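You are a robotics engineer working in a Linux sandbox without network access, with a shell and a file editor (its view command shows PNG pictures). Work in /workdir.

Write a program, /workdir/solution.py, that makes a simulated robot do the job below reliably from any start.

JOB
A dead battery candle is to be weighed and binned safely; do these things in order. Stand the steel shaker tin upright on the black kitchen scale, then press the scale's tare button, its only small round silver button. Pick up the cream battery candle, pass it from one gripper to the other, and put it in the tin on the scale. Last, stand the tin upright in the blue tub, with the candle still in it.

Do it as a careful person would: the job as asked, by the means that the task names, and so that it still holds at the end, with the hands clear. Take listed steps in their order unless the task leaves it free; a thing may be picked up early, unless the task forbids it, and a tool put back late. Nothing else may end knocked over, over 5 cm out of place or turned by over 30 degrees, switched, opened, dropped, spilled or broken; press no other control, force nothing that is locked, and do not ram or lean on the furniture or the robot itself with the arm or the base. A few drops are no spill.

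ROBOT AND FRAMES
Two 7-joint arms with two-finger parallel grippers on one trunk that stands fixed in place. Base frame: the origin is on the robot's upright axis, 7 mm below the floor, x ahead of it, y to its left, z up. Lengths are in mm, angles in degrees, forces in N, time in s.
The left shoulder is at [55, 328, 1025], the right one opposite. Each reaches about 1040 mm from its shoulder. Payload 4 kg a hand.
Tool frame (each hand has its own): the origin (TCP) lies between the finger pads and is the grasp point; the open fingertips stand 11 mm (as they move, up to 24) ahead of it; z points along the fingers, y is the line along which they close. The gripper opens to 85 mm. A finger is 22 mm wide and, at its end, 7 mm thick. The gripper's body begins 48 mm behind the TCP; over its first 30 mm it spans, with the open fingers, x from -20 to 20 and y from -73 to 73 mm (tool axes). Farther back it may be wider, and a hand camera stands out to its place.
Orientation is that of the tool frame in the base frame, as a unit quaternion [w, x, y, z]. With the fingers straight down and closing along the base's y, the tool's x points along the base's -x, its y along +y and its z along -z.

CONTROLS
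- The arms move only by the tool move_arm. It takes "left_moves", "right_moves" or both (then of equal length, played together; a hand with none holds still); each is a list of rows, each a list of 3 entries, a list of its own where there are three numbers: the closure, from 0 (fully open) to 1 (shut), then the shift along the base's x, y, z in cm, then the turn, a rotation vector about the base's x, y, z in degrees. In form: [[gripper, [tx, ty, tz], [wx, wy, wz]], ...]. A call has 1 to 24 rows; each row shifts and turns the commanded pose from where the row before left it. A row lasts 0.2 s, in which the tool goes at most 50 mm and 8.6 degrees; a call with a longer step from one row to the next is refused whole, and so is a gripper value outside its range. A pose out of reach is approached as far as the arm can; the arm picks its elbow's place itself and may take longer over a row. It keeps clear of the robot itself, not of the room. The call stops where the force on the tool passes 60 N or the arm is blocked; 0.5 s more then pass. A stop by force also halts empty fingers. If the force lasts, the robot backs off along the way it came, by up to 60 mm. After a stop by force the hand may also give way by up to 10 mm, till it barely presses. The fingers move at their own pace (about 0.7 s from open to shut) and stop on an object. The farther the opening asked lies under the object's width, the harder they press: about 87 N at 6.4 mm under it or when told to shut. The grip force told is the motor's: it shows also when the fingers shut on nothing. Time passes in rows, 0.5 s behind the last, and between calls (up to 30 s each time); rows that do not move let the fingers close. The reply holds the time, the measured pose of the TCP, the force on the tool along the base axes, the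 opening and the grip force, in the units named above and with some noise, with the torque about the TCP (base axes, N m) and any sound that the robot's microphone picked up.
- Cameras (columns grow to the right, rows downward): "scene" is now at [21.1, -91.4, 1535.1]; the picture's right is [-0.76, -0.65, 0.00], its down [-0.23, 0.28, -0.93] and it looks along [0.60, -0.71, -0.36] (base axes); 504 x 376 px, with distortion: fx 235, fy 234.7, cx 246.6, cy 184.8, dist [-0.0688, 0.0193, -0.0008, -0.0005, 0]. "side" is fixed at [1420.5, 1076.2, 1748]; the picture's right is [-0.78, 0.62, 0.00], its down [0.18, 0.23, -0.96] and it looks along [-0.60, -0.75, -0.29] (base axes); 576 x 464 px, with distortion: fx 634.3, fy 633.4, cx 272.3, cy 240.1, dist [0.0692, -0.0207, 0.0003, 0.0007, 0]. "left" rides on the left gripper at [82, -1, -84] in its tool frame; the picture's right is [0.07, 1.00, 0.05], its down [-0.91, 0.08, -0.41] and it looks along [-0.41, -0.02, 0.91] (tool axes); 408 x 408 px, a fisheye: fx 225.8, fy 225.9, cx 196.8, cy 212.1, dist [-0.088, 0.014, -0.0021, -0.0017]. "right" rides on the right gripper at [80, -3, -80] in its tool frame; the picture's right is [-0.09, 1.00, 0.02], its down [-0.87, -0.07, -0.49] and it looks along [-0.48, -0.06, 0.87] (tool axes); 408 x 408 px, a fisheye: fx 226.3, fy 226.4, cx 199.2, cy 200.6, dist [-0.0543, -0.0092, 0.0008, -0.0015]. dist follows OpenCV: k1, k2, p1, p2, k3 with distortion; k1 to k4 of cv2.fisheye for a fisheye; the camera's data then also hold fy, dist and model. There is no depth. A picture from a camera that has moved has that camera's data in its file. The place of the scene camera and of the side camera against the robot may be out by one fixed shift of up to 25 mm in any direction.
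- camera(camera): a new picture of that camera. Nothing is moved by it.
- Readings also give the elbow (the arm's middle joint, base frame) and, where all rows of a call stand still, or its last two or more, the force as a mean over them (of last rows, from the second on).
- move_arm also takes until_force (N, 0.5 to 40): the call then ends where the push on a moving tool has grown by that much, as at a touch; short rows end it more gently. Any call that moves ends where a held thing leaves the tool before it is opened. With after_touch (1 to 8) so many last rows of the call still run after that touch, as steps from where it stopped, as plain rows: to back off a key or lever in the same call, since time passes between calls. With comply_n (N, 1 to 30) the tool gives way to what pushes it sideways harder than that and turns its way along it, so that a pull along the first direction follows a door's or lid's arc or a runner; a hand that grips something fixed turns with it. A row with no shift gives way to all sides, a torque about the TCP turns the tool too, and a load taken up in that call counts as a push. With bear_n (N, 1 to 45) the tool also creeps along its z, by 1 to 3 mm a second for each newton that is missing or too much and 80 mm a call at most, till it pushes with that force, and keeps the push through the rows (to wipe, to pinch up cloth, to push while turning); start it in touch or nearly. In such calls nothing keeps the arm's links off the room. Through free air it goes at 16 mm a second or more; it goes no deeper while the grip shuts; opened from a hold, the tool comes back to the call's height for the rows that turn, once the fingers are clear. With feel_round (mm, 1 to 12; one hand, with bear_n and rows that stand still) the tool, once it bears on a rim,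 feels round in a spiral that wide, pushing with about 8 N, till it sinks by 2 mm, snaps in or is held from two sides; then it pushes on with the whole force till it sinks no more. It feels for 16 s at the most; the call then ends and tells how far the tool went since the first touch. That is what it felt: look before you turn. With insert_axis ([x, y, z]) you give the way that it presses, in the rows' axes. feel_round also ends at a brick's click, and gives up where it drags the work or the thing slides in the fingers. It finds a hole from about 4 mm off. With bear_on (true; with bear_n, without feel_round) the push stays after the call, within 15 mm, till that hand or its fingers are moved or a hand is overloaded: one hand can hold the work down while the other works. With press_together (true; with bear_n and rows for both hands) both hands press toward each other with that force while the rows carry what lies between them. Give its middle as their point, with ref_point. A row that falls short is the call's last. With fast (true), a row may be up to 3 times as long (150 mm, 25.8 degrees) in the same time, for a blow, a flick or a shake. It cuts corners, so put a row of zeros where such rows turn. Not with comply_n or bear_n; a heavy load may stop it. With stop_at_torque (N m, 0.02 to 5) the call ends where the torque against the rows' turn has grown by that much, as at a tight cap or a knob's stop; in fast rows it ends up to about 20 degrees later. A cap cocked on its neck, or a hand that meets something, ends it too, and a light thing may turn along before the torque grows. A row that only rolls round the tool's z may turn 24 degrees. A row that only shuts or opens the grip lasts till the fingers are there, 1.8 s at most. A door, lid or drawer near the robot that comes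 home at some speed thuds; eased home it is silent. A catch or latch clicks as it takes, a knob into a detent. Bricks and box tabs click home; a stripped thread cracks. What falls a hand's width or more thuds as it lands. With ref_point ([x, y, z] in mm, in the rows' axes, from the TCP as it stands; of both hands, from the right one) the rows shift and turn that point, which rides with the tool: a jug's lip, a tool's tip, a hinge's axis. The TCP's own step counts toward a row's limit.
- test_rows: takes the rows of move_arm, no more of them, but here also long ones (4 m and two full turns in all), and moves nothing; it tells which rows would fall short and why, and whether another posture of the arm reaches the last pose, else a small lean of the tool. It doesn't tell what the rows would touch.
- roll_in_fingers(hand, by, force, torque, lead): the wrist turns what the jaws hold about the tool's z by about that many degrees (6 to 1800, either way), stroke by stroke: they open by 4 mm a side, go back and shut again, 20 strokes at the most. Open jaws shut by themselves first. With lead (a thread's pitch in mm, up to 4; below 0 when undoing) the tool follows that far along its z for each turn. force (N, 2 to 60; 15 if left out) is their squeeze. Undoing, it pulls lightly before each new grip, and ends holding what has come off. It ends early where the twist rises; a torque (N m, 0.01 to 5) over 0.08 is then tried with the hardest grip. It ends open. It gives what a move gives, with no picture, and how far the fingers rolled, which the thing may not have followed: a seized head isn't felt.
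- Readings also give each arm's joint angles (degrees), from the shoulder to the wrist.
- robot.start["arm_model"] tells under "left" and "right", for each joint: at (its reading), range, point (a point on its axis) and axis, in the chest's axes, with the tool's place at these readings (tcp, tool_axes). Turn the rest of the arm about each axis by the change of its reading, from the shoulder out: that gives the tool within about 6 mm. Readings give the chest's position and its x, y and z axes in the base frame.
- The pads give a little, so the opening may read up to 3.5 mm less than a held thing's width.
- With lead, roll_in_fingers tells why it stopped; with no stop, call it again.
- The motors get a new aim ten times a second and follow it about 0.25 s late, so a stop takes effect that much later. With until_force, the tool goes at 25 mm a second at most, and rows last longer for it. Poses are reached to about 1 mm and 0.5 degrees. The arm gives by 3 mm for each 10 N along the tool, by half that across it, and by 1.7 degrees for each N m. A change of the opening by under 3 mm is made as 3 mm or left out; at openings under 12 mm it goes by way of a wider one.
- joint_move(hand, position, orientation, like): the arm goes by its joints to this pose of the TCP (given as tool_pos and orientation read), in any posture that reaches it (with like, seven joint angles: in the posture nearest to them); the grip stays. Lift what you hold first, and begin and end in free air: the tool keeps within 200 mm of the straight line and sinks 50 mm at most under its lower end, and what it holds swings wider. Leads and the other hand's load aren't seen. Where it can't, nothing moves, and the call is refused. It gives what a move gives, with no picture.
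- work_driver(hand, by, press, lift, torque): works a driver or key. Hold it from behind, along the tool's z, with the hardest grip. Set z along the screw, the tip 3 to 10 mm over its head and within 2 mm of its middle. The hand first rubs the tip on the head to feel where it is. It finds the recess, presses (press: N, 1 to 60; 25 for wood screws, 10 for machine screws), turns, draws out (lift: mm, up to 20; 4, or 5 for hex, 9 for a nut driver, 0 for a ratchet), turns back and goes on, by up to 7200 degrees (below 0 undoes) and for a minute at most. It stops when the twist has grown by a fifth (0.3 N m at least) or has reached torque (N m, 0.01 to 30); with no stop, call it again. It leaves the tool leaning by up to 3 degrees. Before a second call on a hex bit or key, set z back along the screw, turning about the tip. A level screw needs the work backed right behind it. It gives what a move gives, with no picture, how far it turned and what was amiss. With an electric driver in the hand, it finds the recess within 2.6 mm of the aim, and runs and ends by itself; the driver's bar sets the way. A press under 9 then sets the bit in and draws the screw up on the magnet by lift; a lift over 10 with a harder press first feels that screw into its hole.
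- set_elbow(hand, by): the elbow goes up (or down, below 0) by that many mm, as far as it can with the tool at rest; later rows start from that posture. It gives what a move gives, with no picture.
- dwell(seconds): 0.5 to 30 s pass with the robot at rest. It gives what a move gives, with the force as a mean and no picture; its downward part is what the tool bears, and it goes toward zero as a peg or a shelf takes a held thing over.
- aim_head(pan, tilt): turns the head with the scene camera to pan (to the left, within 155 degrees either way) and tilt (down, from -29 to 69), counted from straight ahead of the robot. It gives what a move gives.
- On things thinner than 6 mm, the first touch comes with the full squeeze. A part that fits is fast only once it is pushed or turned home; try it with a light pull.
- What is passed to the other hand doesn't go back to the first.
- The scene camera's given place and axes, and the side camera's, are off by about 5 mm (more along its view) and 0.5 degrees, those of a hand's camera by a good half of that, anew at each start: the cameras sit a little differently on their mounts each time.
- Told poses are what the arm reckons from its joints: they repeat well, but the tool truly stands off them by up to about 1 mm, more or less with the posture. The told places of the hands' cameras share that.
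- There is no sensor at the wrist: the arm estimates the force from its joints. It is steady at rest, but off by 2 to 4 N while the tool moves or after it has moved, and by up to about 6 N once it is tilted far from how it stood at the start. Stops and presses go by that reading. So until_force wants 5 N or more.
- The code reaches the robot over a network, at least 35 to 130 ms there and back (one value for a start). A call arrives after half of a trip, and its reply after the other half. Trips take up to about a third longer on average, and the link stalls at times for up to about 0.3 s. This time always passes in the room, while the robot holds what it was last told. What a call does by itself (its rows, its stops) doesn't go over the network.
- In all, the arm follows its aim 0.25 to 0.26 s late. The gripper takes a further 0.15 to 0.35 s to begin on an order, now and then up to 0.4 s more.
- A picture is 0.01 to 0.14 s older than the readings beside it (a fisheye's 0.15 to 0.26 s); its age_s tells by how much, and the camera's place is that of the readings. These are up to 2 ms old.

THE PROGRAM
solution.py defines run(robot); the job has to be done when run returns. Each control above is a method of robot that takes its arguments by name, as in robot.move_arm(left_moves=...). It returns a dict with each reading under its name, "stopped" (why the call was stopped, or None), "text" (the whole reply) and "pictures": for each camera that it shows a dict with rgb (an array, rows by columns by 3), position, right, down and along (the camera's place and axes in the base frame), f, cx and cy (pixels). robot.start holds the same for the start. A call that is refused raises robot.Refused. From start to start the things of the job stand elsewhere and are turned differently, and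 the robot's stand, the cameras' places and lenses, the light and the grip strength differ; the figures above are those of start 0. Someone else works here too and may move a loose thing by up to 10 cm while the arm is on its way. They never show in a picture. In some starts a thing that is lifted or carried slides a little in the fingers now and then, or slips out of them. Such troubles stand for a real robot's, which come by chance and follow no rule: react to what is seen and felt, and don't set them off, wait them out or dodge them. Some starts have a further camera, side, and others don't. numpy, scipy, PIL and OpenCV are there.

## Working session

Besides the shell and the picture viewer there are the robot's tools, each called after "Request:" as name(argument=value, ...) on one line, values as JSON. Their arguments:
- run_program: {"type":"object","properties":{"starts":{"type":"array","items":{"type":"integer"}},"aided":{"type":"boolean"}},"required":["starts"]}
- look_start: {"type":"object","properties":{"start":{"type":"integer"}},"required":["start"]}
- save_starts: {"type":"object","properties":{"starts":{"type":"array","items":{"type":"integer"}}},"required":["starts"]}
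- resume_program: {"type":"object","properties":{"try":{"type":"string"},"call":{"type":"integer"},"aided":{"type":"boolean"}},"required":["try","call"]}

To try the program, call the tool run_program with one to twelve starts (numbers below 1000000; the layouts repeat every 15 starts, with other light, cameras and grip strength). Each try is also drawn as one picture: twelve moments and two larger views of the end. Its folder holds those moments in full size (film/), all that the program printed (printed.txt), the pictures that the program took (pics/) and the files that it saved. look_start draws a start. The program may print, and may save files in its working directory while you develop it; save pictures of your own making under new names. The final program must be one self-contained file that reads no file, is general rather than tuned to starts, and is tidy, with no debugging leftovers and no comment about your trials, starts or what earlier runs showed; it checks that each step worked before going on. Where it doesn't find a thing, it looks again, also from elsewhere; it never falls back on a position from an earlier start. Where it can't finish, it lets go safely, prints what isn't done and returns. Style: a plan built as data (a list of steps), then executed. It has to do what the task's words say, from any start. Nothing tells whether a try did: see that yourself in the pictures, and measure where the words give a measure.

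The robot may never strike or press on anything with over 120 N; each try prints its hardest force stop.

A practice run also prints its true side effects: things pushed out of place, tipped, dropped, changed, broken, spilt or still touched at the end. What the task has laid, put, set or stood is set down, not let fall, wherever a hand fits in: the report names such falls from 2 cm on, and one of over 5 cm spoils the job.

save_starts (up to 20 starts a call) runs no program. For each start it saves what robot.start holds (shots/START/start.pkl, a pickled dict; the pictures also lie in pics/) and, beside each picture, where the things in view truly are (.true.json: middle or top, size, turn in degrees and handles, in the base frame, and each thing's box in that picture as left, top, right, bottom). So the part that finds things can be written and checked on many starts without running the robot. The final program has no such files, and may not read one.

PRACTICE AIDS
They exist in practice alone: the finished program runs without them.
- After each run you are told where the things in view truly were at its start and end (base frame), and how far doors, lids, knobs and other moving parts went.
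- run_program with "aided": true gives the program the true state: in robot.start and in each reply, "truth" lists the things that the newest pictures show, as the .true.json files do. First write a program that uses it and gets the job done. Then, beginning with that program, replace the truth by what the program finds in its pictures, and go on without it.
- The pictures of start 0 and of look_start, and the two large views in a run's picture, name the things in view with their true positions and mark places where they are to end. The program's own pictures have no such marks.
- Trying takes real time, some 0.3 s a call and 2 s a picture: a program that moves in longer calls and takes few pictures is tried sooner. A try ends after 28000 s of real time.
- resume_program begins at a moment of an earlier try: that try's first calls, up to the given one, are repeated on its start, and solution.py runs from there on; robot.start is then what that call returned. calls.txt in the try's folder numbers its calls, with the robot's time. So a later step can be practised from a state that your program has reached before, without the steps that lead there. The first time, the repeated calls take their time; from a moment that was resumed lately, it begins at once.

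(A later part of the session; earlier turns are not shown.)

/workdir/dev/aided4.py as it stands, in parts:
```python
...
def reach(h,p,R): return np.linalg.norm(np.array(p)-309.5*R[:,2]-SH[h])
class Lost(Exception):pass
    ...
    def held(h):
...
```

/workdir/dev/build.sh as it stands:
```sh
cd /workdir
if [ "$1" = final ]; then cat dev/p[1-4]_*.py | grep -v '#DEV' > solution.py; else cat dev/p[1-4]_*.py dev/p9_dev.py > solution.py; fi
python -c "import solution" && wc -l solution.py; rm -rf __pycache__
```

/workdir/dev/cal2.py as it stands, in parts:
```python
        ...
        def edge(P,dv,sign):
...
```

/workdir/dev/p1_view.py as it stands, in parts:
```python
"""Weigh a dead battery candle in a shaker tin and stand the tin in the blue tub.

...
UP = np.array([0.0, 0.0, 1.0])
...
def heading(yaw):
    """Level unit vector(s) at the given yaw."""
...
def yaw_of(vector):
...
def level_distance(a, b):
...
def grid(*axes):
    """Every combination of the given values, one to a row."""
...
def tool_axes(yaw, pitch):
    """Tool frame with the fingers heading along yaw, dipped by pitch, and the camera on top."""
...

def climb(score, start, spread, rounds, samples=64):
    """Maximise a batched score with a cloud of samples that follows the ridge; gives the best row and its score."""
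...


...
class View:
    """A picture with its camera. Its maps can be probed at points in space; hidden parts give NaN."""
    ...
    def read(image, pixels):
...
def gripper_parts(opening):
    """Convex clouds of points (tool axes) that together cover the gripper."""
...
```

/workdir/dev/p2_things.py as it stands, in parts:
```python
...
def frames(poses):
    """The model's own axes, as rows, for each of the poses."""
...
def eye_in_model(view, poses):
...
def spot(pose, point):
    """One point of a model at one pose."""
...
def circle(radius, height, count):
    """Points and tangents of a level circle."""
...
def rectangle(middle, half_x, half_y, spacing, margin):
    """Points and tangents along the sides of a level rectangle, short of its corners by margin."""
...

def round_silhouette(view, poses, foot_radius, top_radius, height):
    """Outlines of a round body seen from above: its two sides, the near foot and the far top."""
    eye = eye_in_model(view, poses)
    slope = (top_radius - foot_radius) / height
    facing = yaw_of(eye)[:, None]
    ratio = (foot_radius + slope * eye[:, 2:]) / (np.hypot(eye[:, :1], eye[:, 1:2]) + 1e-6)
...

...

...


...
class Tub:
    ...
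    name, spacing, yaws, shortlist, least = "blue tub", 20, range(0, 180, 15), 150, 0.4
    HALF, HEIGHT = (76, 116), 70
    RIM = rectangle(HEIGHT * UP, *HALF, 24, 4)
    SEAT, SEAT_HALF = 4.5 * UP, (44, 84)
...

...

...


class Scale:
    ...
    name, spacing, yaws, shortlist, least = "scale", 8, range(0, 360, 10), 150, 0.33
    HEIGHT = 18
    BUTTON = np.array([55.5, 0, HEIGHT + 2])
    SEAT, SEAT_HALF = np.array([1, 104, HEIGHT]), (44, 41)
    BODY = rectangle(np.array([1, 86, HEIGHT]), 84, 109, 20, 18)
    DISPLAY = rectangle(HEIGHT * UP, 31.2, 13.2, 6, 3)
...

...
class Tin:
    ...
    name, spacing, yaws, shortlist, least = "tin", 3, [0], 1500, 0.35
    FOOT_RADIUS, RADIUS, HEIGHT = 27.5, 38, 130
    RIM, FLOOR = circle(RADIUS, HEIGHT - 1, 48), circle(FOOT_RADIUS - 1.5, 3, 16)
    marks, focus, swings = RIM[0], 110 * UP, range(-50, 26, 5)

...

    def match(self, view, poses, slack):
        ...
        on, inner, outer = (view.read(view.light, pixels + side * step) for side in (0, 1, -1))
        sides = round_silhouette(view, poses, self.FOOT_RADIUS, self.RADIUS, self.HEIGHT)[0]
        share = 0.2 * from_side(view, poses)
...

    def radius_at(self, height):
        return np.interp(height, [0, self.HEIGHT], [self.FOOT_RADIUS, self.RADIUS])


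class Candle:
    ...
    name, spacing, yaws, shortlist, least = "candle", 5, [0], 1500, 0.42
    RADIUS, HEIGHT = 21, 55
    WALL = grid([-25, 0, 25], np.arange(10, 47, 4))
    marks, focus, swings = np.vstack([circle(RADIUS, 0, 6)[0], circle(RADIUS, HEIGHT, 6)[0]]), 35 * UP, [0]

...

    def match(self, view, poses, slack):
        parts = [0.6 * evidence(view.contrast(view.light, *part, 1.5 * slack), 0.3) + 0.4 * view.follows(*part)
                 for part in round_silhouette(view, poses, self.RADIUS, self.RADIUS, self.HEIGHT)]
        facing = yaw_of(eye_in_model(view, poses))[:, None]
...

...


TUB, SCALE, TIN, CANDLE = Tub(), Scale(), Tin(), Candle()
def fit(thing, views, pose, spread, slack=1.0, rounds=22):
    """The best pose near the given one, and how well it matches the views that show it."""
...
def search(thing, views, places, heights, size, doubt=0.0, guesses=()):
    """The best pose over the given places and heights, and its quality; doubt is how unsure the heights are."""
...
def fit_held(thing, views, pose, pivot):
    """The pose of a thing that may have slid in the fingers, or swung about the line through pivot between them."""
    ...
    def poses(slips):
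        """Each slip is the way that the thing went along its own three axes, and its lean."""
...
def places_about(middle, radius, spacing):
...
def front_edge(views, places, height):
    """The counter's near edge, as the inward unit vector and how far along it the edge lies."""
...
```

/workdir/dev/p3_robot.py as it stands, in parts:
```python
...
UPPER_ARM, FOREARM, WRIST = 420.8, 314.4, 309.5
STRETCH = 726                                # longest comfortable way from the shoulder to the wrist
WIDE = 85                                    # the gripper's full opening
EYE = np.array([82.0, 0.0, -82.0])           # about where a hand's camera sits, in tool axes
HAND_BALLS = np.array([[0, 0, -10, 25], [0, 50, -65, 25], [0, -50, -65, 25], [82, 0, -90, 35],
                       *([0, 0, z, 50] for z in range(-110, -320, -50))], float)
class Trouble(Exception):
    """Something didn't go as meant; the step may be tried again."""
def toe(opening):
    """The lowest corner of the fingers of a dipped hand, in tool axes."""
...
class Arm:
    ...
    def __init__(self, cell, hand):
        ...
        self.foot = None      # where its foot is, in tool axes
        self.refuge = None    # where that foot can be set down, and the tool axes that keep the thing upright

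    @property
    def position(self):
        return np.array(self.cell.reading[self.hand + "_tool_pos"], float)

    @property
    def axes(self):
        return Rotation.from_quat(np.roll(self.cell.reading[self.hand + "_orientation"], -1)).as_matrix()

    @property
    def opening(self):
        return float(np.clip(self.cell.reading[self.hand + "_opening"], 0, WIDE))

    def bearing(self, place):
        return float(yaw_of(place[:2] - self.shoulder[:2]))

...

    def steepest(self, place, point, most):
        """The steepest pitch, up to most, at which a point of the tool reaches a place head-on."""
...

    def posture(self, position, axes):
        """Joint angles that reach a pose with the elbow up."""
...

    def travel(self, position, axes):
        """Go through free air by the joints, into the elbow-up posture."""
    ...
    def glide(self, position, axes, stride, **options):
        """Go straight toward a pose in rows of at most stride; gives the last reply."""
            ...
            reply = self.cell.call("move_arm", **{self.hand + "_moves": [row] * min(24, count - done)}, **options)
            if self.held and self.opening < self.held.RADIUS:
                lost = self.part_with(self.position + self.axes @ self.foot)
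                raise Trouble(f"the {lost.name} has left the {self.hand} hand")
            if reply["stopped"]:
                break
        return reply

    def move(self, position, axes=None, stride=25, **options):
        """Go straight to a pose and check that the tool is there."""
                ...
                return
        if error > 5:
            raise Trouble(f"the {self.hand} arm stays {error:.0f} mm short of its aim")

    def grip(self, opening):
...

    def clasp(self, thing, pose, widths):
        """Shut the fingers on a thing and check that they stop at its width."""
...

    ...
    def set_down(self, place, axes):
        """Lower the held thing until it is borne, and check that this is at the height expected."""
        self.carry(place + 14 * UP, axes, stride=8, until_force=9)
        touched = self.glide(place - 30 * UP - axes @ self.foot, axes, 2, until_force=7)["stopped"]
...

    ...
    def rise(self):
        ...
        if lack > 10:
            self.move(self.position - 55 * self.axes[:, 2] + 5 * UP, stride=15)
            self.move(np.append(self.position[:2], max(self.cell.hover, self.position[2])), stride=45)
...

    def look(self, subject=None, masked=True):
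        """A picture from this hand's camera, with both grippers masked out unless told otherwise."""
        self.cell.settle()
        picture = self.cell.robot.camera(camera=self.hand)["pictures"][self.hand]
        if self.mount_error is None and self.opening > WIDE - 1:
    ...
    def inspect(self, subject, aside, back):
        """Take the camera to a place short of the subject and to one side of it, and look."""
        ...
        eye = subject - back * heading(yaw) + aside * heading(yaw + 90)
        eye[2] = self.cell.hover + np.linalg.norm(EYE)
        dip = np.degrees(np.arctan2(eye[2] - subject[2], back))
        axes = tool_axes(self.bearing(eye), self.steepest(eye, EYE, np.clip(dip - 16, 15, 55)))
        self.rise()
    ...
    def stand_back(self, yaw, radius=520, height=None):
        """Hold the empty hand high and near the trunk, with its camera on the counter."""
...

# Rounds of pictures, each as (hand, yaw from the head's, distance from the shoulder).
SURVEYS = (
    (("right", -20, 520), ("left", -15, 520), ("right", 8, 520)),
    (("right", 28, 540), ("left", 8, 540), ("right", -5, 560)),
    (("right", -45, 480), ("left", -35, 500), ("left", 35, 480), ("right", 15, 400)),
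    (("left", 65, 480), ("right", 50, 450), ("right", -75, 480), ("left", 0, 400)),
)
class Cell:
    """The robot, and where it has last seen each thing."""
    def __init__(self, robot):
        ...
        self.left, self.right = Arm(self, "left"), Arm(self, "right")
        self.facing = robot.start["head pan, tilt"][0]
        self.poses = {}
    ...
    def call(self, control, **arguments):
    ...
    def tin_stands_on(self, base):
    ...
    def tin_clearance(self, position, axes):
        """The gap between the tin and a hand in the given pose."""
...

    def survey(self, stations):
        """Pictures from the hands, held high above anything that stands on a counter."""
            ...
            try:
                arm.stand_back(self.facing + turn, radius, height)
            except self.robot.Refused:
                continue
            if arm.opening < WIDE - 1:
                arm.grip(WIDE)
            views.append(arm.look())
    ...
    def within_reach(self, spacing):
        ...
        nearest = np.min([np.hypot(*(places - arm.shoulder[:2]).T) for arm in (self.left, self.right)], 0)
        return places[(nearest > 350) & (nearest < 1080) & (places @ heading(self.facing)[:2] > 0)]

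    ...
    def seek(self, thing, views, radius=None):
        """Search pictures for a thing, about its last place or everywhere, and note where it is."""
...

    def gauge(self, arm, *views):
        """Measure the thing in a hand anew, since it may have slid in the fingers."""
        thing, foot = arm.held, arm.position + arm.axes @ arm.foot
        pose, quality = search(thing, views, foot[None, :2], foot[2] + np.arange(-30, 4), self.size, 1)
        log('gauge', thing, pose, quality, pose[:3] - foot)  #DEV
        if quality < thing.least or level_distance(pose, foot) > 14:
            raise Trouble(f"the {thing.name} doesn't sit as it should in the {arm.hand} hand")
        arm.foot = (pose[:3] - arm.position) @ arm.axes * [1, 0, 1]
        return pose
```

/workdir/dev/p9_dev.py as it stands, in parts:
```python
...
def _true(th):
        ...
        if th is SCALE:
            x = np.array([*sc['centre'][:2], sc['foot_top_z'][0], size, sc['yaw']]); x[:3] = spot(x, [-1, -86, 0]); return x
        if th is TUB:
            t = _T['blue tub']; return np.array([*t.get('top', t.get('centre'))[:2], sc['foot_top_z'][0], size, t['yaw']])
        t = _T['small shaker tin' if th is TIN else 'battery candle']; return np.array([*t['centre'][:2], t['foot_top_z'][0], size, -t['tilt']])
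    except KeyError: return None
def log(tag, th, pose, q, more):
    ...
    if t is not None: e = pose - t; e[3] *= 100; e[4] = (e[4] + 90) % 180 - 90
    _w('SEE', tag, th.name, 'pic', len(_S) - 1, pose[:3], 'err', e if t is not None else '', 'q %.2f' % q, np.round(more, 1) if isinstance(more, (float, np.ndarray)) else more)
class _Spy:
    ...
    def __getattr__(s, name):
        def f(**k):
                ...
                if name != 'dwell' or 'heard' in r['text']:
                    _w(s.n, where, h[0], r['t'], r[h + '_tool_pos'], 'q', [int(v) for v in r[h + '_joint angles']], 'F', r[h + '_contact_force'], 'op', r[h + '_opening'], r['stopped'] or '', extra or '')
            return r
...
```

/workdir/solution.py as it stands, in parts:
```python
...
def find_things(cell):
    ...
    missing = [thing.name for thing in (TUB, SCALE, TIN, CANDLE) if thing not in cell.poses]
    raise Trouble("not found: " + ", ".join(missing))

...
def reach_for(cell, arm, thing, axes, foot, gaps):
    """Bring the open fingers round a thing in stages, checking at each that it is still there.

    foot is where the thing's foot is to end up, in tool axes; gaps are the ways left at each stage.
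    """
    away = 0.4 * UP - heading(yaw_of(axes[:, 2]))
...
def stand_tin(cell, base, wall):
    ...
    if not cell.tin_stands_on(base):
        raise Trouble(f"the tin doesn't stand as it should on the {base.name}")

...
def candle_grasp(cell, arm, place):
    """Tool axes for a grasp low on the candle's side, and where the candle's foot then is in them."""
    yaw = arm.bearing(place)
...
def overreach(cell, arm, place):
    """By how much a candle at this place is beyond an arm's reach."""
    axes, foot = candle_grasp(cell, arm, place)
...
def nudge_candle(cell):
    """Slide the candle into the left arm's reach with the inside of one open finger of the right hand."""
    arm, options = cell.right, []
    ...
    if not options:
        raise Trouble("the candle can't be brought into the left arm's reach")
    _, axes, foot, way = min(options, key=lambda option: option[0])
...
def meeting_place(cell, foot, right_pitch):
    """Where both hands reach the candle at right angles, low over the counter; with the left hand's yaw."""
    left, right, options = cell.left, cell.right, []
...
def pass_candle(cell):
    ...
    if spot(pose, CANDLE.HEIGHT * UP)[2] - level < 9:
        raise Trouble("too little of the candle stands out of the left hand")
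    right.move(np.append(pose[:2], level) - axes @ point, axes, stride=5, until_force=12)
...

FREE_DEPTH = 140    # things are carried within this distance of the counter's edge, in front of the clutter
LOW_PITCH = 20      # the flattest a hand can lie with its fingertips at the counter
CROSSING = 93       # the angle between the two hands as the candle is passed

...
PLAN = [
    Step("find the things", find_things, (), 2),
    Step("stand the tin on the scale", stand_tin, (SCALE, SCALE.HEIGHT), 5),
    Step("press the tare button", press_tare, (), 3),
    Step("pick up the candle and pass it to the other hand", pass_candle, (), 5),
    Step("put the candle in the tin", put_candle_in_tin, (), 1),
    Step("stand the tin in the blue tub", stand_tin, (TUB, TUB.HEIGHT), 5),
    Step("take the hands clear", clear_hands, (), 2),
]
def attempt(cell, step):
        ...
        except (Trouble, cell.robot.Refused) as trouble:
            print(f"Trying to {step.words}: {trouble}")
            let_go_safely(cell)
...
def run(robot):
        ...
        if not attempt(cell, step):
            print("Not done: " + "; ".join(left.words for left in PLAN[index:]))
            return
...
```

```bash
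cd /workdir; python - <<'E'
def edit(f):
    global s,F
    F=f;s=open(f).read()
def rep(a,b):
    global s
    assert s.count(a)==1,(a,s.count(a));s=s.replace(a,b)
def between(a,b,new):
    global s
    i=s.index(a);j=s.index(b,i) if b else len(s);s=s[:i]+new+s[j:]
def save():open(F,'w').write(s)

edit('dev/p2_things.py')
rep('''    HALF, HEIGHT = (76, 116), 70
''','''    MIDDLE, HALF, HEIGHT = (0, 0), (76, 116), 70
''')
rep('''    HEIGHT = 18
''','''    MIDDLE, HALF, HEIGHT = (1, 86), (84, 109), 18
''')
rep("BODY = rectangle(np.array([1, 86, HEIGHT]), 84, 109, 20, 18)","BODY = rectangle(np.array([*MIDDLE, HEIGHT]), *HALF, 20, 18)")
rep('''    FOOT_RADIUS, RADIUS, HEIGHT = 27.5, 38, 130
''','''    FOOT_RADIUS, RADIUS, HEIGHT = 27.5, 38, 130
    MIDDLE, HALF = (0, 0), (RADIUS, RADIUS)
''')
rep('''    RADIUS, HEIGHT = 21, 55
''','''    FOOT_RADIUS, RADIUS, HEIGHT = 21, 21, 55
    MIDDLE, HALF = (0, 0), (RADIUS, RADIUS)
''')
rep('''
    def radius_at(self, height):
        return np.interp(height, [0, self.HEIGHT], [self.FOOT_RADIUS, self.RADIUS])
''','')
rep('''
    def radius_at(self, height):
        return self.RADIUS
''','')
rep('def round_silhouette(view, poses, foot_radius, top_radius, height):','def round_silhouette(thing, view, poses):')
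rep('''    eye = eye_in_model(view, poses)
    slope = (top_radius - foot_radius) / height
''','''    eye, foot_radius, height = eye_in_model(view, poses), thing.FOOT_RADIUS, thing.HEIGHT
    slope = (thing.RADIUS - foot_radius) / height
''')
rep('round_silhouette(view, poses, self.FOOT_RADIUS, self.RADIUS, self.HEIGHT)','round_silhouette(self, view, poses)')
rep('round_silhouette(view, poses, self.RADIUS, self.RADIUS, self.HEIGHT)','round_silhouette(self, view, poses)')
save()

edit('dev/p3_robot.py')
rep('''WIDE = 85                                    # the gripper's full opening
''','''WIDE = 85                                    # the gripper's full opening
SQUEEZE = 4.5                                # how far under a thing's width the fingers are sent to hold it
''')
between("        self.refuge = None ","\n\n    @property","        self.pitch = None     # the hand's pitch at which it is upright")
rep('''    def bearing(self, place):''','''    @property
    def squeezing(self):
        return self.cell.reading[self.hand + "_grasp_force"] > 5

    @property
    def load(self):
        """Where the foot of the held thing is."""
        return self.position + self.axes @ self.foot

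    def bearing(self, place):''')
between('    def steepest(','    def posture(','''    def facing(self, place, point, pitch):
        """Tool axes with which a point of the tool reaches a place head-on, flatter than pitch only if need be."""
        for flatter in np.arange(pitch, -1, -1):
            axes = tool_axes(self.bearing(place), flatter)
            if self.stretch(place - axes @ point, axes) < STRETCH:
                return axes
        raise Trouble(f"{np.round(place)} is out of the {self.hand} arm's reach")

''')
rep('''            if self.held and self.opening < self.held.RADIUS:
                lost = self.part_with(self.position + self.axes @ self.foot)
                raise Trouble(f"the {lost.name} has left the {self.hand} hand")
            if reply["stopped"]:
                break
        return reply
''','''            self.check_hold()
            if reply["stopped"]:
                break
        return reply

    def check_hold(self):
        if self.held and not self.squeezing:
            raise Trouble(f"the {self.part_with().name} has left the {self.hand} hand")
''')
between('    def clasp(','    def look(','''    def clasp(self, thing, pose):
        """Close the fingers a little under a thing's width, and check that they meet it there."""
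        height = (self.position[2] + 12 - pose[2]) / pose[3]
        width = 2 * pose[3] * np.interp(height, [0, thing.HEIGHT], [thing.FOOT_RADIUS, thing.RADIUS])
        self.grip(width - SQUEEZE)
        log('clasp', thing, pose, self.cell.reading[self.hand + "_grasp_force"], self.opening - width)  #DEV
        if not self.squeezing or self.opening > width + SQUEEZE:
            self.grip(width + 14)
            raise Trouble(f"the {self.hand} hand didn't close on the {thing.name}")
        self.held, self.pitch = thing, pitch_of(self.axes)
        self.foot = (pose[:3] - self.position) @ self.axes * [1, 0, 1]

    def carry(self, place, axes=None, stride=20, **options):
        """Bring the foot of the held thing to a place; head-on and upright unless axes are given."""
        axes = self.facing(place, self.foot, self.pitch) if axes is None else axes
        self.move(place - axes @ self.foot, axes, stride, **options)

    def touch_down(self, place):
        """Lower the held thing until it is borne; gives how far above the place that is."""
        axes = self.facing(place + 14 * UP, self.foot, self.pitch)
        for height, stride, force in ((14, 8, 9), (-35, 2, 7)):
            if self.glide(place + height * UP - axes @ self.foot, axes, stride, until_force=force)["stopped"]:
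                return self.load[2] - place[2]
        raise Trouble(f"nothing bears the {self.held.name}")

    def part_with(self):
        """Note that the held thing stays about where it is."""
        thing, self.held = self.held, None
        self.cell.poses[thing][:3] = self.load
        return thing

    def let_go(self, play):
        self.part_with()
        self.grip(self.opening + play)

    def rise(self):
        """Take the hand up to where it clears the things on the counter; an empty hand draws back first."""
        height = self.cell.hover + (self.position[2] - self.load[2] if self.held else 0)
        if height - self.position[2] > 10:
            if not self.held:
                self.move(self.position - 55 * self.axes[:, 2] + 5 * UP, stride=15)
            self.move(np.append(self.position[:2], max(height, self.position[2])), stride=45, tolerance=25)

    def blockers(self):
        """Convex clouds of points that cover the gripper and what it holds."""
        parts, thing = gripper_parts(self.opening), self.held
        if thing:
            rings = circle(thing.FOOT_RADIUS + 3, 0, 12)[0], circle(thing.RADIUS + 4, thing.HEIGHT, 24)[0]
            parts.append(self.foot + self.cell.size * np.vstack(rings) @ tool_axes(0, self.pitch))
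        return [self.position + part @ self.axes.T for part in parts]

''')
rep('def move(self, position, axes=None, stride=25, **options):','def move(self, position, axes=None, stride=25, tolerance=5, **options):')
rep('if error > 5:','if error > tolerance:')
rep('axes = tool_axes(self.bearing(eye), self.steepest(eye, EYE, np.clip(dip - 16, 15, 55)))','axes = self.facing(eye, EYE, np.clip(dip - 16, 15, 55))')
rep("eye[2] = self.cell.hover + np.linalg.norm(EYE)","eye[2] = self.cell.hover + np.linalg.norm(EYE) + (20 if self.held else 0)")
rep('self.facing = robot.start','self.ahead = robot.start')
rep('arm.stand_back(self.facing + turn','arm.stand_back(self.ahead + turn')
rep('heading(self.facing)','heading(self.ahead)')
rep('''    def survey(self, stations):''','''    def room(self, places, thing):
        """How far places are from the footprints of all things but the given one."""
        gaps = []
        for other, pose in self.poses.items():
            if other is not thing:
                local = ((places - pose[:3]) @ frames(pose[None])[0].T)[:, :2] / pose[3] - other.MIDDLE
                gaps.append(pose[3] * (np.abs(local) - other.HALF).max(1))
        return np.min(gaps, 0)

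    def free_places(self, thing, near, height):
        """Places about a point, at a height over the counter, and how unfit each is for holding a thing there."""
        places = places_about(near, 420, 15)
        places = np.column_stack([places, np.full(len(places), self.counter + height)])
        depth, radius = self.depth(places), thing.RADIUS * self.size
        lacks = 60 - depth, depth - FREE_DEPTH, (radius + 40 - self.room(places, thing)) / 2
        return places, 0.1 * np.hypot(*(places - near)[:, :2].T) + 2 * np.maximum(lacks, 0).sum(0)

    def survey(self, stations):''')
rep('''# Rounds of pictures''','''FREE_DEPTH = 140    # things are carried within this distance of the counter's edge, in front of the clutter

# Rounds of pictures''')
rep("            if arm.opening < WIDE - 1:\n","            if arm.opening < WIDE - 1 and not arm.held:\n")
between('    def gauge(',None,'''    def gauge(self, arm, *views):
        """Measure the thing in a hand anew, since it may have slid or swung in the fingers."""
        thing, pitch = arm.held, pitch_of(arm.axes)
        expected = np.r_[arm.load, self.size, yaw_of(arm.axes[:, 2]), pitch - arm.pitch]
        pose, quality = fit_held(thing, views, expected, arm.position)
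        log('gauge', thing, pose, quality, (pose - expected)[[0, 1, 2, 5]])  #DEV
        if quality < 0.8 * thing.least:
            raise Trouble(f"the {thing.name} doesn't sit as it should in the {arm.hand} hand")
        arm.foot, arm.pitch = (pose[:3] - arm.position) @ arm.axes * [1, 0, 1], pitch - pose[5]
        return pose
''')
save()

edit('dev/p1_view.py')
rep('''def climb(''','''def pitch_of(axes):
    return float(np.degrees(np.arcsin(-axes[2, 2])))


def climb(''')
save()

edit('dev/p9_dev.py')
rep("sc['yaw']])","sc['yaw'], 0])");rep("t['yaw']])","t['yaw'], 0])");rep("size, -t['tilt']])","size, 0, -t['tilt']])")
rep("e if t is not None else ''","e[[0, 1, 2, 4 if th in (TUB, SCALE) else 5]] if t is not None else ''")
rep("'op', r[h + '_opening'],","'op', r[h + '_opening'], r[h + '_grasp_force'],")
save()
E
cat > dev/p4_steps.py <<'E'


# ---------------------------------------------------------------------------------------- steps

LOW_PITCH = 20      # the flattest a hand can lie with its fingertips at the counter
TIN_PITCH = 27      # the steepest a hand can hold the tin with the rim clear of its palm
TOP_PITCH = 48      # the steepest a hand can hold the candle's top with the flame clear of its palm
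CROSSING = 93       # the angle between the two hands as the candle is passed


def find_things(cell):
    """Find the tub, which tells the counter's height, then the scale, the other things and the counter's edge."""
    views, cell.poses, cell.counter = [], {}, None
    for stations in SURVEYS:
        views += cell.survey(stations)
        if cell.counter is None:
            find_counter(cell, views)
        elif SCALE in cell.poses or find_scale(cell, views):
            if all(cell.seek(thing, views) for thing in (TUB, TIN, CANDLE)):
                cell.edge = front_edge(views, np.array([pose[:2] for pose in cell.poses.values()]), cell.counter)
                return
    missing = [thing.name for thing in (TUB, SCALE, TIN, CANDLE) if thing not in cell.poses]
    raise Trouble("not found: " + ", ".join(missing))


def find_counter(cell, views):
    views = views + [View(cell.robot.camera(camera="scene")["pictures"]["scene"])]
    pose, _ = search(TUB, views, cell.within_reach(30), np.arange(650, 1250, 30), 1.0, doubt=15)
    pose, quality = fit(TUB, views, pose, [10, 10, 10, 0.03, 2])
    log('counter', TUB, pose, quality, '')  #DEV
    if quality > TUB.least:
        cell.counter, cell.size = pose[2:4]


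def find_scale(cell, views):
    """The scale's sharp marks, seen from near, give the counter's exact height and the size of things."""
    pose, quality = search(SCALE, views, cell.within_reach(10), cell.counter + np.array([-12, 12]), cell.size, 8)
    log('scale0', SCALE, pose, quality, '')  #DEV
    if quality < 0.8 * SCALE.least:
        return False
    near = [cell.right.inspect(spot(pose, SCALE.focus), aside, 130) for aside in (130, -130)]
    pose, quality = fit(SCALE, views + 2 * near, pose, [3, 3, 4, 0.015, 1])
    log('scale1', SCALE, pose, quality, 100 * pose[3])  #DEV
    if quality < SCALE.least:
        return False
    views += near
    cell.poses[SCALE], (cell.counter, cell.size) = pose, pose[2:4]
    return True


def reach_for(cell, arm, thing, axes, foot, gaps):
    """Bring the open fingers round a thing in stages, checking at each that it is still there.

    foot is where the thing's foot is to end up, in tool axes; gaps are the ways left at each stage.
    """
    away = 0.4 * UP - heading(yaw_of(axes[:, 2]))
    start = cell.poses[thing][:3] - axes @ foot + (gaps[0] + 15) * away
    arm.rise()
    arm.travel(np.append(start[:2], cell.hover), tool_axes(yaw_of(axes[:, 2]), min(pitch_of(axes), 35)))
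    for gap in gaps:
        pose = cell.poses[thing]
        arm.move(pose[:3] - axes @ foot + gap * away, axes, **({} if gap else {"stride": 5, "until_force": 12}))
        cell.confirm(thing, arm.look(spot(pose, thing.focus), masked=False))
    arm.move(cell.poses[thing][:3] - axes @ foot, axes, stride=5)


def find_tin_on(cell, base):
    """Look at the tin and at the scale or tub; tells whether the one stands on the other."""
    views = cell.locate(TIN, cell.right)
    if level_distance(cell.poses[TIN], cell.seat(base)) > 120 or not cell.seek(base, views, 120):
        cell.locate(base, cell.right)
    return cell.tin_stands_on(base)


def tin_goal(cell, base):
    """The middle of the scale's pan or the tub's floor, or a little short of it if that is far off."""
    seat = cell.seat(base)
    nearer = np.interp(level_distance(seat, cell.right.shoulder), [800, 950], [0, 24])
    return seat - nearer * heading(cell.right.bearing(seat))


def stand_tin(cell, base):
    """Stand the tin on the scale or in the tub with the right hand, while the left hand's camera watches."""
    arm, watcher = cell.right, cell.left
    watcher.rise()
    watcher.stand_back(watcher.bearing(cell.poses[SCALE]))
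    if find_tin_on(cell, base):
        return
    tin, goal = cell.poses[TIN][:3], tin_goal(cell, base)
    grasp, clear = 0.66 * TIN.HEIGHT * cell.size, cell.counter + base.HEIGHT * cell.size + 22
    ends = [np.append(place[:2], clear + 8 + grasp) for place in (tin, goal)]
    axes = tool_axes(arm.bearing(tin), min(pitch_of(arm.facing(end, np.zeros(3), TIN_PITCH)) for end in ends))
    reach_for(cell, arm, TIN, axes, (4 * heading(arm.bearing(tin)) - grasp * UP) @ axes, (80, 45, 0))
    arm.clasp(TIN, cell.poses[TIN])
    arm.carry(np.append(cell.poses[TIN][:2], clear), stride=10)
    cell.gauge(arm, arm.look(arm.position, masked=False))

    halfway = np.append((cell.poses[TIN][:2] + goal[:2]) / 2, clear)
    arm.carry(np.append(cell.poses[TIN][:2], clear))
    arm.carry(halfway - max(0, cell.depth(halfway) - FREE_DEPTH) * cell.edge[0])
    arm.carry(np.append(goal[:2], clear))
    cell.gauge(arm, arm.look(arm.position, masked=False))
    if cell.seek(base, [arm.look(), watcher.look()], 120) and level_distance(tin_goal(cell, base), goal) > 15:
        goal = tin_goal(cell, base)
    arm.carry(np.append(goal[:2], clear))
    if arm.pitch - pitch_of(arm.facing(goal + 14 * UP, arm.foot, arm.pitch)) > 8:
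        raise Trouble("the tin has swung too far in the fingers to be stood there")
    if abs(arm.touch_down(goal)) > 11:
        raise Trouble(f"the tin is borne by something other than the {base.name}")
    arm.let_go(WIDE)
    if not find_tin_on(cell, base):
        raise Trouble(f"the tin doesn't stand as it should on the {base.name}")


def read_digits(cell):
    """How many digits the scale shows, seen from where the right hand is or else from either side."""
    arm, pose = cell.right, cell.poses[SCALE]
    cell.call("dwell", seconds=2)
    for aside in (None, 100, -100):
        view = arm.look() if aside is None else arm.inspect(pose[:3], aside, 130)
        seen, quality = fit(SCALE, [view], pose, [2, 2, 0, 0, 1], rounds=10)
        digits = SCALE.digits(view, seen)
        log('digits', SCALE, seen, quality, digits)  #DEV
        if quality > SCALE.least and digits:
            return digits
    raise Trouble("the scale's display can't be read")


def press_tare(cell):
    """Press the tare button with the shut fingertips, harder each time until it clicks, and read the display."""
    arm, point = cell.right, toe(0) - [0, 0, 1.5]
    if not (cell.seek(TIN, cell.locate(SCALE, arm), 30) and cell.tin_stands_on(SCALE)):
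        raise Trouble("the tin is no longer seen on the scale")
    button = spot(cell.poses[SCALE], SCALE.BUTTON)

    def merit(option):
        axes = tool_axes(arm.bearing(button) + option[0], option[1])
        position = button - axes @ point
        beyond = max(0, arm.stretch(position + 25 * UP, axes) - STRETCH)
        return min(cell.tin_clearance(position, axes), 25) - 10 * beyond - 0.2 * abs(option[0]) + 0.2 * option[1]

    turn, pitch = max(grid(range(-30, 31, 10), range(22, 51, 4)), key=merit)
    axes, ahead = tool_axes(arm.bearing(button) + turn, pitch), heading(arm.bearing(button) + turn)
    start = button - axes @ point - 45 * ahead + 35 * UP
    arm.travel(np.append((start - 30 * ahead)[:2], cell.hover), tool_axes(arm.bearing(start), min(pitch, 25)))
    arm.grip(0)
    arm.move(start, axes)
    for force in (12, 22, 36):
        above = spot(cell.confirm(SCALE, arm.look()), SCALE.BUTTON) - axes @ point + 14 * UP
        arm.move(above, axes)
        clicked = "click" in arm.glide(above - 40 * UP, axes, 2, until_force=force)["text"]
        arm.move(above, axes)
        arm.move(start, axes)
        if clicked:
            break
    if read_digits(cell) > 1:
        raise Trouble("the scale doesn't show zero")
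    arm.rise()
    arm.grip(WIDE)


def low_grasp(cell, arm, place):
    """Tool axes for a grasp low on the candle's side, and where the candle's foot then is in them."""
    yaw = arm.bearing(place)
    axes = tool_axes(yaw, LOW_PITCH)
    return axes, toe(2 * CANDLE.RADIUS * cell.size) - (6.5 * heading(yaw) + 3 * UP) @ axes


def overreach(cell, arm, place):
    """By how much a candle at this place is beyond an arm's reach."""
    axes, foot = low_grasp(cell, arm, place)
    return arm.stretch(place[:3] - axes @ foot, axes) - STRETCH


def nudge_candle(cell):
    """Slide the candle into the left arm's reach with the inside of one open finger of the right hand."""
    arm, options = cell.right, []
    cell.locate(CANDLE, arm)
    candle = cell.poses[CANDLE][:3]
    for turn, pitch, way in grid(range(0, 61, 10), [27, 35], range(20, 141, 5)):
        yaw = arm.bearing(candle) + turn
        axes, end = tool_axes(yaw, pitch), candle + way * heading(yaw + 90)
        foot = toe(WIDE) - (8 * heading(yaw) + 5 * UP) @ axes
        stretch = max(arm.stretch(place - axes @ foot, axes) for place in (candle, end))
        if cell.depth(end) > 38 and stretch < STRETCH and cell.tin_clearance(candle - axes @ foot, axes) > 35:
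            cost = 5 * max(overreach(cell, cell.left, end), -15) + way + 0.7 * turn - 0.1 * pitch
            options.append((cost, axes, foot, way))
    if not options:
        raise Trouble("the candle can't be brought into the left arm's reach")
    _, axes, foot, way = min(options, key=lambda option: option[0])
    reach_for(cell, arm, CANDLE, axes, foot, (65, 30, 0))
    play = WIDE / 2 - CANDLE.RADIUS * cell.size
    cell.poses[CANDLE][:3] -= way * axes[:, 1]
    arm.move(arm.position - (way + play) * axes[:, 1], axes, stride=5, until_force=12)
    arm.move(arm.position + play * axes[:, 1], axes)
    cell.locate(CANDLE, arm)
    arm.stand_back(arm.bearing(cell.poses[SCALE]))


def pick_up_candle(cell):
    """The left hand picks the candle up by its foot, which leaves its top free for the other hand."""
    arm = cell.left
    cell.right.rise()
    cell.right.stand_back(cell.right.bearing(cell.poses[SCALE]) - 10)
    cell.locate(CANDLE, arm)
    if overreach(cell, arm, cell.poses[CANDLE]) > 4:
        arm.stand_back(cell.ahead + 15)
        nudge_candle(cell)
    axes, foot = low_grasp(cell, arm, cell.poses[CANDLE])
    reach_for(cell, arm, CANDLE, axes, foot, (65, 30, 0))
    arm.clasp(CANDLE, cell.poses[CANDLE])
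    arm.carry(arm.load + 20 * UP - 5 * heading(yaw_of(axes[:, 2])), axes, stride=10)


def meeting_place(cell, right_pitch):
    """Where both hands reach the candle at right angles, low over the counter; with the left hand's yaw."""
    places, costs = cell.free_places(CANDLE, cell.left.load, 30)
    options = []
    for yaw in np.arange(-110, 10, 4):
        hands = ((cell.left, tool_axes(yaw, LOW_PITCH), cell.left.foot),
                 (cell.right, tool_axes(yaw + CROSSING, right_pitch), [-40, 0, 45]))
        total = costs.copy()
        for arm, axes, foot in hands:
            wrists = places - axes @ foot - WRIST * axes[:, 2] - arm.shoulder
            total += 30 * np.maximum(np.linalg.norm(wrists, axis=1) - (STRETCH - 4), 0)
            total += 0.002 * (yaw_of(wrists) - yaw_of(axes[:, 2])) ** 2
        for index in np.argsort(total)[:25]:
            gap = min(cell.tin_clearance(places[index] - axes @ foot, axes) for _, axes, foot in hands)
            options.append((total[index] + 10 * max(35 - gap, 0), index, yaw))
    _, index, yaw = min(options)
    return places[index], yaw


def pass_candle(cell):
    """The right hand takes the candle by its top out of the left hand."""
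    left, right, width = cell.left, cell.right, 2 * CANDLE.RADIUS * cell.size
    at_tin = right.facing(spot(cell.poses[TIN], TIN.HEIGHT * UP), toe(width), TOP_PITCH)
    pitch = np.clip(pitch_of(at_tin) + 12, 40, TOP_PITCH)
    place, yaw = meeting_place(cell, pitch)
    outward = max(0, cell.depth(left.load) - FREE_DEPTH) * cell.edge[0]
    left.carry(np.append(left.load[:2], max(left.load[2], place[2])) - outward, left.axes)
    left.carry(place, tool_axes(yaw, LOW_PITCH))

    axes, point = tool_axes(yaw + CROSSING, pitch), toe(width) - [0, 0, 3]
    level = (left.position + left.axes @ toe(width))[2] + 34.5 - 0.45 * (pitch - 40)
    near = np.append(place[:2], level) - axes @ point - 45 * axes[:, 2]
    far = np.append(near[:2], cell.hover) - 110 * heading(right.bearing(near - WRIST * axes[:, 2]))
    right.travel(far, axes)
    right.grip(width + 16)
    right.move(near, axes)
    left.check_hold()
    pose = cell.gauge(left, left.look(place, masked=False), right.look(place, masked=False))
    if spot(pose, CANDLE.HEIGHT * UP)[2] - level < 9:
        raise Trouble("too little of the candle stands out of the left hand")
    right.move(np.append(pose[:2], level) - axes @ point, axes, stride=5, until_force=12)
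    right.clasp(CANDLE, pose)
    left.let_go(13)
    right.check_hold()


def retake_candle(cell):
    """Take the candle by its top again, if the right hand has had to put it down or has lost it."""
    arm, point = cell.right, toe(2 * CANDLE.RADIUS * cell.size) - [0, 0, 3]
    if arm.held or read_digits(cell) > 1:
        return
    cell.locate(CANDLE, arm)
    level = (CANDLE.HEIGHT * cell.size - 18) * UP
    axes = arm.facing(cell.poses[CANDLE][:3] + level + 30 * UP, point, TOP_PITCH)
    reach_for(cell, arm, CANDLE, axes, point - level @ axes, (65, 30, 0))
    arm.clasp(CANDLE, cell.poses[CANDLE])
    arm.carry(arm.load + 30 * UP, stride=10)


def put_candle_in_tin(cell):
    """Take the left hand out of the way, put the candle in, and check that the scale shows its weight."""
    cell.left.rise()
    cell.left.grip(WIDE)
    cell.left.stand_back(cell.ahead + 15)
    if cell.right.held:
        lower_into_tin(cell, cell.right, cell.left)
    if read_digits(cell) < 2 or not find_tin_on(cell, SCALE):
        raise Trouble("the scale doesn't show the candle's weight in the tin")


def lower_into_tin(cell, arm, watcher):
    """Lower the candle into the tin as far as the fingers, which don't fit in, allow; let go there."""
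    rim, tip = spot(cell.poses[TIN], TIN.HEIGHT * UP), toe(arm.opening)
    yaw = arm.bearing(rim)
    arm.carry(rim + 22 * UP - 120 * heading(yaw - 30), arm.facing(rim + 22 * UP, arm.foot, arm.pitch))
    rim = spot(cell.confirm(TIN, arm.look(rim)), TIN.HEIGHT * UP)
    arm.carry(rim + 22 * UP)
    high, low = arm.axes, arm.facing(rim, tip, arm.pitch)
    middle = low @ (arm.foot + tip) / 2
    arm.move(np.append((rim - middle)[:2], (rim - low @ tip)[2]), low, stride=5, until_force=9)
    cell.confirm(TIN, arm.look(rim), watcher.look())
    arm.check_hold()
    arm.let_go(9)
    arm.move(arm.position + 45 * UP - 20 * heading(yaw), high, stride=10)
    arm.grip(WIDE)
    arm.move(arm.position - 80 * heading(yaw))


def clear_hands(cell):
    for arm in (cell.left, cell.right):
        arm.rise()
        arm.stand_back(cell.ahead + 10 * arm.side)


def put_down(cell, arm):
    """Stand the held thing on the nearest free bit of counter at which the arm can hold it upright."""
    places, costs = cell.free_places(arm.held, arm.load, 0)
    for index, place in enumerate(places):
        axes = tool_axes(arm.bearing(place), arm.pitch)
        position = place + 14 * UP - axes @ arm.foot
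        costs[index] += 0.8 * max(arm.stretch(position, axes) - STRETCH, 0)
        if arm.held is CANDLE:
            costs[index] += 10 * max(35 - cell.tin_clearance(position, axes), 0)
    place = places[np.argmin(costs)]
    if level_distance(arm.load, place) > 20:
        height = max(arm.load[2], cell.counter + (TUB if arm.held is TIN else SCALE).HEIGHT * cell.size + 25)
        arm.carry(np.append(arm.load[:2], height))
        arm.carry(np.append(place[:2], height))
    arm.touch_down(place)
    arm.let_go(WIDE)


def let_go_safely(cell, keeps=None):
    """Set down what is held, unless it is the thing to keep, and lift both hands clear."""
    if cell.edge is None:
        return
    for arm in sorted((cell.right, cell.left), key=lambda arm: arm.held is not None):
        try:
            if arm.held is CANDLE and arm is cell.right:
                arm.rise()
            if arm.held is not keeps and arm.held:
                put_down(cell, arm)
        except (Trouble, cell.robot.Refused) as trouble:
            print(f"While setting down: {trouble}")
        try:
            if not arm.held:
                arm.grip(arm.opening + 14 * (arm.closure < 1))
                arm.rise()
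                arm.grip(WIDE)
        except (Trouble, cell.robot.Refused) as trouble:
            print(f"While drawing back: {trouble}")


# ----------------------------------------------------------------------------------------- plan

# After a try that fails, the hands let go of all but `keeps`, and the steps in `repairs` run before the next try.
Step = namedtuple("Step", "words action arguments tries repairs keeps", defaults=((), 4, (), None))

TIN_ON_SCALE = Step("stand the tin on the scale", stand_tin, (SCALE,), tries=5)
PICK_UP = Step("pick up the candle", pick_up_candle, tries=5)
RETAKE = Step("take the candle again", retake_candle)

PLAN = [
    Step("find the things", find_things, tries=2),
    TIN_ON_SCALE,
    Step("press the tare button", press_tare, repairs=(TIN_ON_SCALE,)),
    PICK_UP,
    Step("pass the candle to the other hand", pass_candle, repairs=(PICK_UP,)),
    Step("put the candle in the tin", put_candle_in_tin, repairs=(TIN_ON_SCALE, RETAKE), keeps=CANDLE),
    Step("stand the tin in the blue tub", stand_tin, (TUB,), tries=5),
    Step("take the hands clear", clear_hands, tries=2),
]


def attempt(cell, step):
    """Try a step until it has worked; tells whether it has."""
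    for count in range(step.tries):
        if count and not all(attempt(cell, repair) for repair in step.repairs):
            break
        try:
            step.action(cell, *step.arguments)
            return True
        except (Trouble, cell.robot.Refused) as trouble:
            print(f"Trying to {step.words}: {trouble}")
            let_go_safely(cell, step.keeps)
    return False


def run(robot):
    cell = Cell(robot)
    for index, step in enumerate(PLAN):
        if not attempt(cell, step):
            let_go_safely(cell)
            print("Not done: " + "; ".join(rest.words for rest in PLAN[index:]))
            return
        print("Done:", step.words)
E
sed -i 's/self.move(self.position - 55 \* self.axes\[:, 2\] + 5 \* UP, stride=15)/self.move(self.position - 65 * self.axes[:, 2], stride=13)/' dev/p3_robot.py
sh dev/build.sh; python -m pyflakes solution.py 2>&1 | head
```

```text
1246 solution.py
python3.13: No module named pyflakes
```

```bash
cd /workdir; cat > dev/ed.py <<'E'
def edit(f):
    global s,F
    F=f;s=open(f).read()
def rep(a,b):
    global s
    assert s.count(a)==1,(a,s.count(a));s=s.replace(a,b)
def between(a,b,new):
    global s
    i=s.index(a);j=s.index(b,i) if b else len(s);s=s[:i]+new+s[j:]
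def save():open(F,'w').write(s)
E
python - <<'E'
exec(open('dev/ed.py').read())
edit('dev/p4_steps.py')
rep('''    if find_tin_on(cell, base):
        return
    tin, goal''','''    if find_tin_on(cell, base):
        return
    if arm.held:
        put_down(cell, arm)
    tin, goal''')
rep('''    left.let_go(13)
    right.check_hold()
''','''    left.let_go(13)
    right.check_hold()
    left.move(left.position - 60 * left.axes[:, 2], stride=12)


def candle_is_in_tin(cell):
    """The candle was let go over the tin, and the scale shows its weight."""
    return level_distance(cell.poses[CANDLE], cell.poses[TIN]) < TIN.RADIUS and read_digits(cell) > 1
''')
rep("if arm.held or read_digits(cell) > 1:","if arm.held or candle_is_in_tin(cell):")
rep("if read_digits(cell) < 2 or not find_tin_on(cell, SCALE):","if not (candle_is_in_tin(cell) and find_tin_on(cell, SCALE)):")
save()
E
sh dev/build.sh
```

```text
1254 solution.py
```

Request:
run_program(starts=[36,30,32,41], aided=true)

```text
start 36: the program ran to its end; ended at 529 s after 420 calls; force stops 0; side effects: candle is still touched; picture: runs/014_start36/film.png
truly, at the start (base frame, mm): small shaker tin middle [911.0, -362.0, 1153.0], turned -53.0 degrees; kitchen scale pan top [993.0, -100.0, 1103.0], turned -100.0 degrees; kitchen scale tare button middle [873.0, -138.0, 1104.0], slid to -0.0 (shut 0.0, open 2.0); battery candle middle [950.0, 386.0, 1126.0], turned -92.0 degrees
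truly, at the end (base frame, mm): small shaker tin middle [969.0, -105.0, 1172.0], turned -32.0 degrees; kitchen scale pan top [993.0, -100.0, 1103.0], turned -100.0 degrees; kitchen scale tare button middle [873.0, -138.0, 1104.0], slid to -0.0 (shut 0.0, open 2.0); battery candle middle [955.0, -110.0, 1290.0], turned -176.0 degrees; first candle button middle [949.0, -100.0, 1309.0], slid to -0.0 (shut 0.0, open 3.0); kitchen scale middle [974.0, -97.0, 1093.0], turned -100.0 degrees; bitters bottle middle [1143.0, -157.0, 1163.0], turned -59.0 degrees; bitters bottle middle [1174.0, -49.0, 1163.0], turned -72.0 degrees; bitters bottle middle [1231.0, -90.0, 1163.0], turned -65.0 degrees; bitters bottle middle [1122.0, 131.0, 1163.0], turned 6.0 degrees; bitters bottle middle [1245.0, 32.0, 1163.0], turned 8.0 degrees; syrup bottle middle [1206.0, -363.0, 1217.0], turned -38.0 degrees; bitters bottle middle [1267.0, 122.0, 1163.0], turned -47.0 degrees; syrup bottle middle [1198.0, -464.0, 1217.0], turned -2.0 degrees
truly, parts that move: kitchen scale tare button slides from 0 (shut) to 2 (open) mm: -0 at the start, -0 to 0.4 on the way, -0 at the end; first candle button slides from 0 (shut) to 3 (open) mm: -0 at the start, -0 to -0 on the way, -0 at the end
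Trying to pick up the candle: the candle is no longer seen where it was
Trying to put the candle in the tin: the tin is no longer seen where it was
While setting down: the right arm stays 47 mm short of its aim
Trying to stand the tin on the scale: the right arm stays 37 mm short of its aim
While setting down: the right arm stays 27 mm short of its aim
Trying to put the candle in the tin: the tin is no longer seen where it was
While setting down: the right arm stays 40 mm short of its aim
Trying to stand the tin on the scale: the right arm stays 32 mm short of its aim
Trying to put the candle in the tin: the tin is no longer seen where it was
While setting down: the right arm stays 45 mm short of its aim
Trying to stand the tin on the scale: the right arm stays 35 mm short of its aim
While setting down: the right arm stays 25 mm short of its aim
Trying to put the candle in the tin: the tin is no longer seen where it was
While setting down: the right arm stays 42 mm short of its aim
While setting down: the right arm stays 34 mm short of its aim
Not done: put the candle in the tin; stand the tin in the blue tub; take the hands clear 5 steps 420 calls 59 pics 529.2 s

start 30: the program ran to its end; ended at 331 s after 240 calls; force stops 0; side effects: none; picture: runs/014_start30/film.png
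truly, at the start (base frame, mm): small shaker tin middle [428.0, -933.0, 1147.0], turned 160.0 degrees; kitchen scale pan top [504.0, -756.0, 1098.0], turned -149.0 degrees; kitchen scale tare button middle [398.0, -692.0, 1099.0], slid to -0.0 (shut 0.0, open 2.0); battery candle middle [684.0, -413.0, 1121.0], turned 61.0 degrees; first candle button middle [693.0, -418.0, 1140.0], slid to -0.0 (shut 0.0, open 3.0); kitchen scale middle [494.0, -740.0, 1088.0], turned -149.0 degrees
truly, at the end (base frame, mm): small shaker tin middle [114.0, -1034.0, 1151.0], turned 140.0 degrees; kitchen scale pan top [504.0, -756.0, 1098.0], turned -149.0 degrees; kitchen scale tare button middle [398.0, -692.0, 1099.0], slid to -0.0 (shut 0.0, open 2.0); battery candle middle [117.0, -1033.0, 1129.0], turned -73.0 degrees; blue tub top [115.0, -1033.0, 1083.0], turned 91.0 degrees; syrup bottle middle [416.0, -1048.0, 1210.0], turned -156.0 degrees; kitchen scale middle [494.0, -740.0, 1088.0], turned -149.0 degrees; first candle button middle [107.0, -1036.0, 1149.0], slid to -0.0 (shut 0.0, open 3.0); blue tub middle [115.0, -1033.0, 1115.0], turned 91.0 degrees; bitters bottle middle [577.0, -941.0, 1158.0], turned -100.0 degrees; syrup bottle middle [509.0, -1097.0, 1210.0], turned -69.0 degrees; bitters bottle middle [639.0, -883.0, 1158.0], turned -138.0 degrees
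truly, parts that move: kitchen scale tare button slides from 0 (shut) to 2 (open) mm: -0 at the start, -0 to 1.6 on the way, -0 at the end; first candle button slides from 0 (shut) to 3 (open) mm: -0 at the start, -0 to -0 on the way, -0 at the end
 8 steps 240 calls 52 pics 331.3 s

start 32: the program ran to its end; ended at 360 s after 269 calls; force stops 0; side effects: none; picture: runs/014_start32/film.png
truly, at the start (base frame, mm): small shaker tin middle [781.0, -393.0, 1105.0], turned 142.0 degrees; kitchen scale pan top [855.0, -195.0, 1056.0], turned -70.0 degrees; kitchen scale tare button middle [774.0, -284.0, 1057.0], slid to -0.0 (shut 0.0, open 2.0); battery candle middle [773.0, -2.0, 1079.0], turned -61.0 degrees; kitchen scale middle [838.0, -201.0, 1047.0], turned -70.0 degrees; first candle button middle [764.0, -7.0, 1098.0], slid to -0.0 (shut 0.0, open 3.0); blue tub middle [807.0, -629.0, 1074.0], turned 120.0 degrees
truly, at the end (base frame, mm): small shaker tin middle [808.0, -630.0, 1109.0], turned 128.0 degrees; kitchen scale pan top [855.0, -195.0, 1056.0], turned -70.0 degrees; kitchen scale tare button middle [774.0, -284.0, 1057.0], slid to -0.0 (shut 0.0, open 2.0); battery candle middle [810.0, -632.0, 1087.0], turned -167.0 degrees; first candle button middle [808.0, -622.0, 1106.0], slid to -0.0 (shut 0.0, open 3.0); blue tub middle [807.0, -629.0, 1074.0], turned 120.0 degrees
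truly, parts that move: kitchen scale tare button slides from 0 (shut) to 2 (open) mm: -0 at the start, -0 to 1.6 on the way, -0 at the end; first candle button slides from 0 (shut) to 3 (open) mm: -0 at the start, -0 to -0 on the way, -0 at the end
Trying to stand the tin on the scale: the tin is no longer seen where it was 8 steps 269 calls 57 pics 359.6 s

start 41: the program ran to its end; ended at 306 s after 240 calls; force stops 0; side effects: none; picture: runs/014_start41/film.png
truly, at the start (base frame, mm): small shaker tin middle [832.0, -435.0, 1015.0], turned 73.0 degrees; kitchen scale pan top [859.0, -219.0, 970.0], turned -83.0 degrees; kitchen scale tare button middle [769.0, -282.0, 971.0], slid to -0.0 (shut 0.0, open 2.0); battery candle middle [860.0, 143.0, 991.0], turned 143.0 degrees
truly, at the end (base frame, mm): small shaker tin middle [857.0, -598.0, 1018.0], turned 56.0 degrees; kitchen scale pan top [859.0, -219.0, 970.0], turned -83.0 degrees; kitchen scale tare button middle [769.0, -282.0, 971.0], slid to -0.0 (shut 0.0, open 2.0); battery candle middle [859.0, -601.0, 999.0], turned 49.0 degrees; blue tub top [864.0, -601.0, 957.0], turned 177.0 degrees; first candle button middle [866.0, -607.0, 1016.0], slid to -0.0 (shut 0.0, open 3.0)
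truly, parts that move: kitchen scale tare button slides from 0 (shut) to 2 (open) mm: -0 at the start, -0 to 1.8 on the way, -0 at the end; first candle button slides from 0 (shut) to 3 (open) mm: -0 at the start, -0 to -0 on the way, -0 at the end
 8 steps 240 calls 52 pics 306.2 s
```

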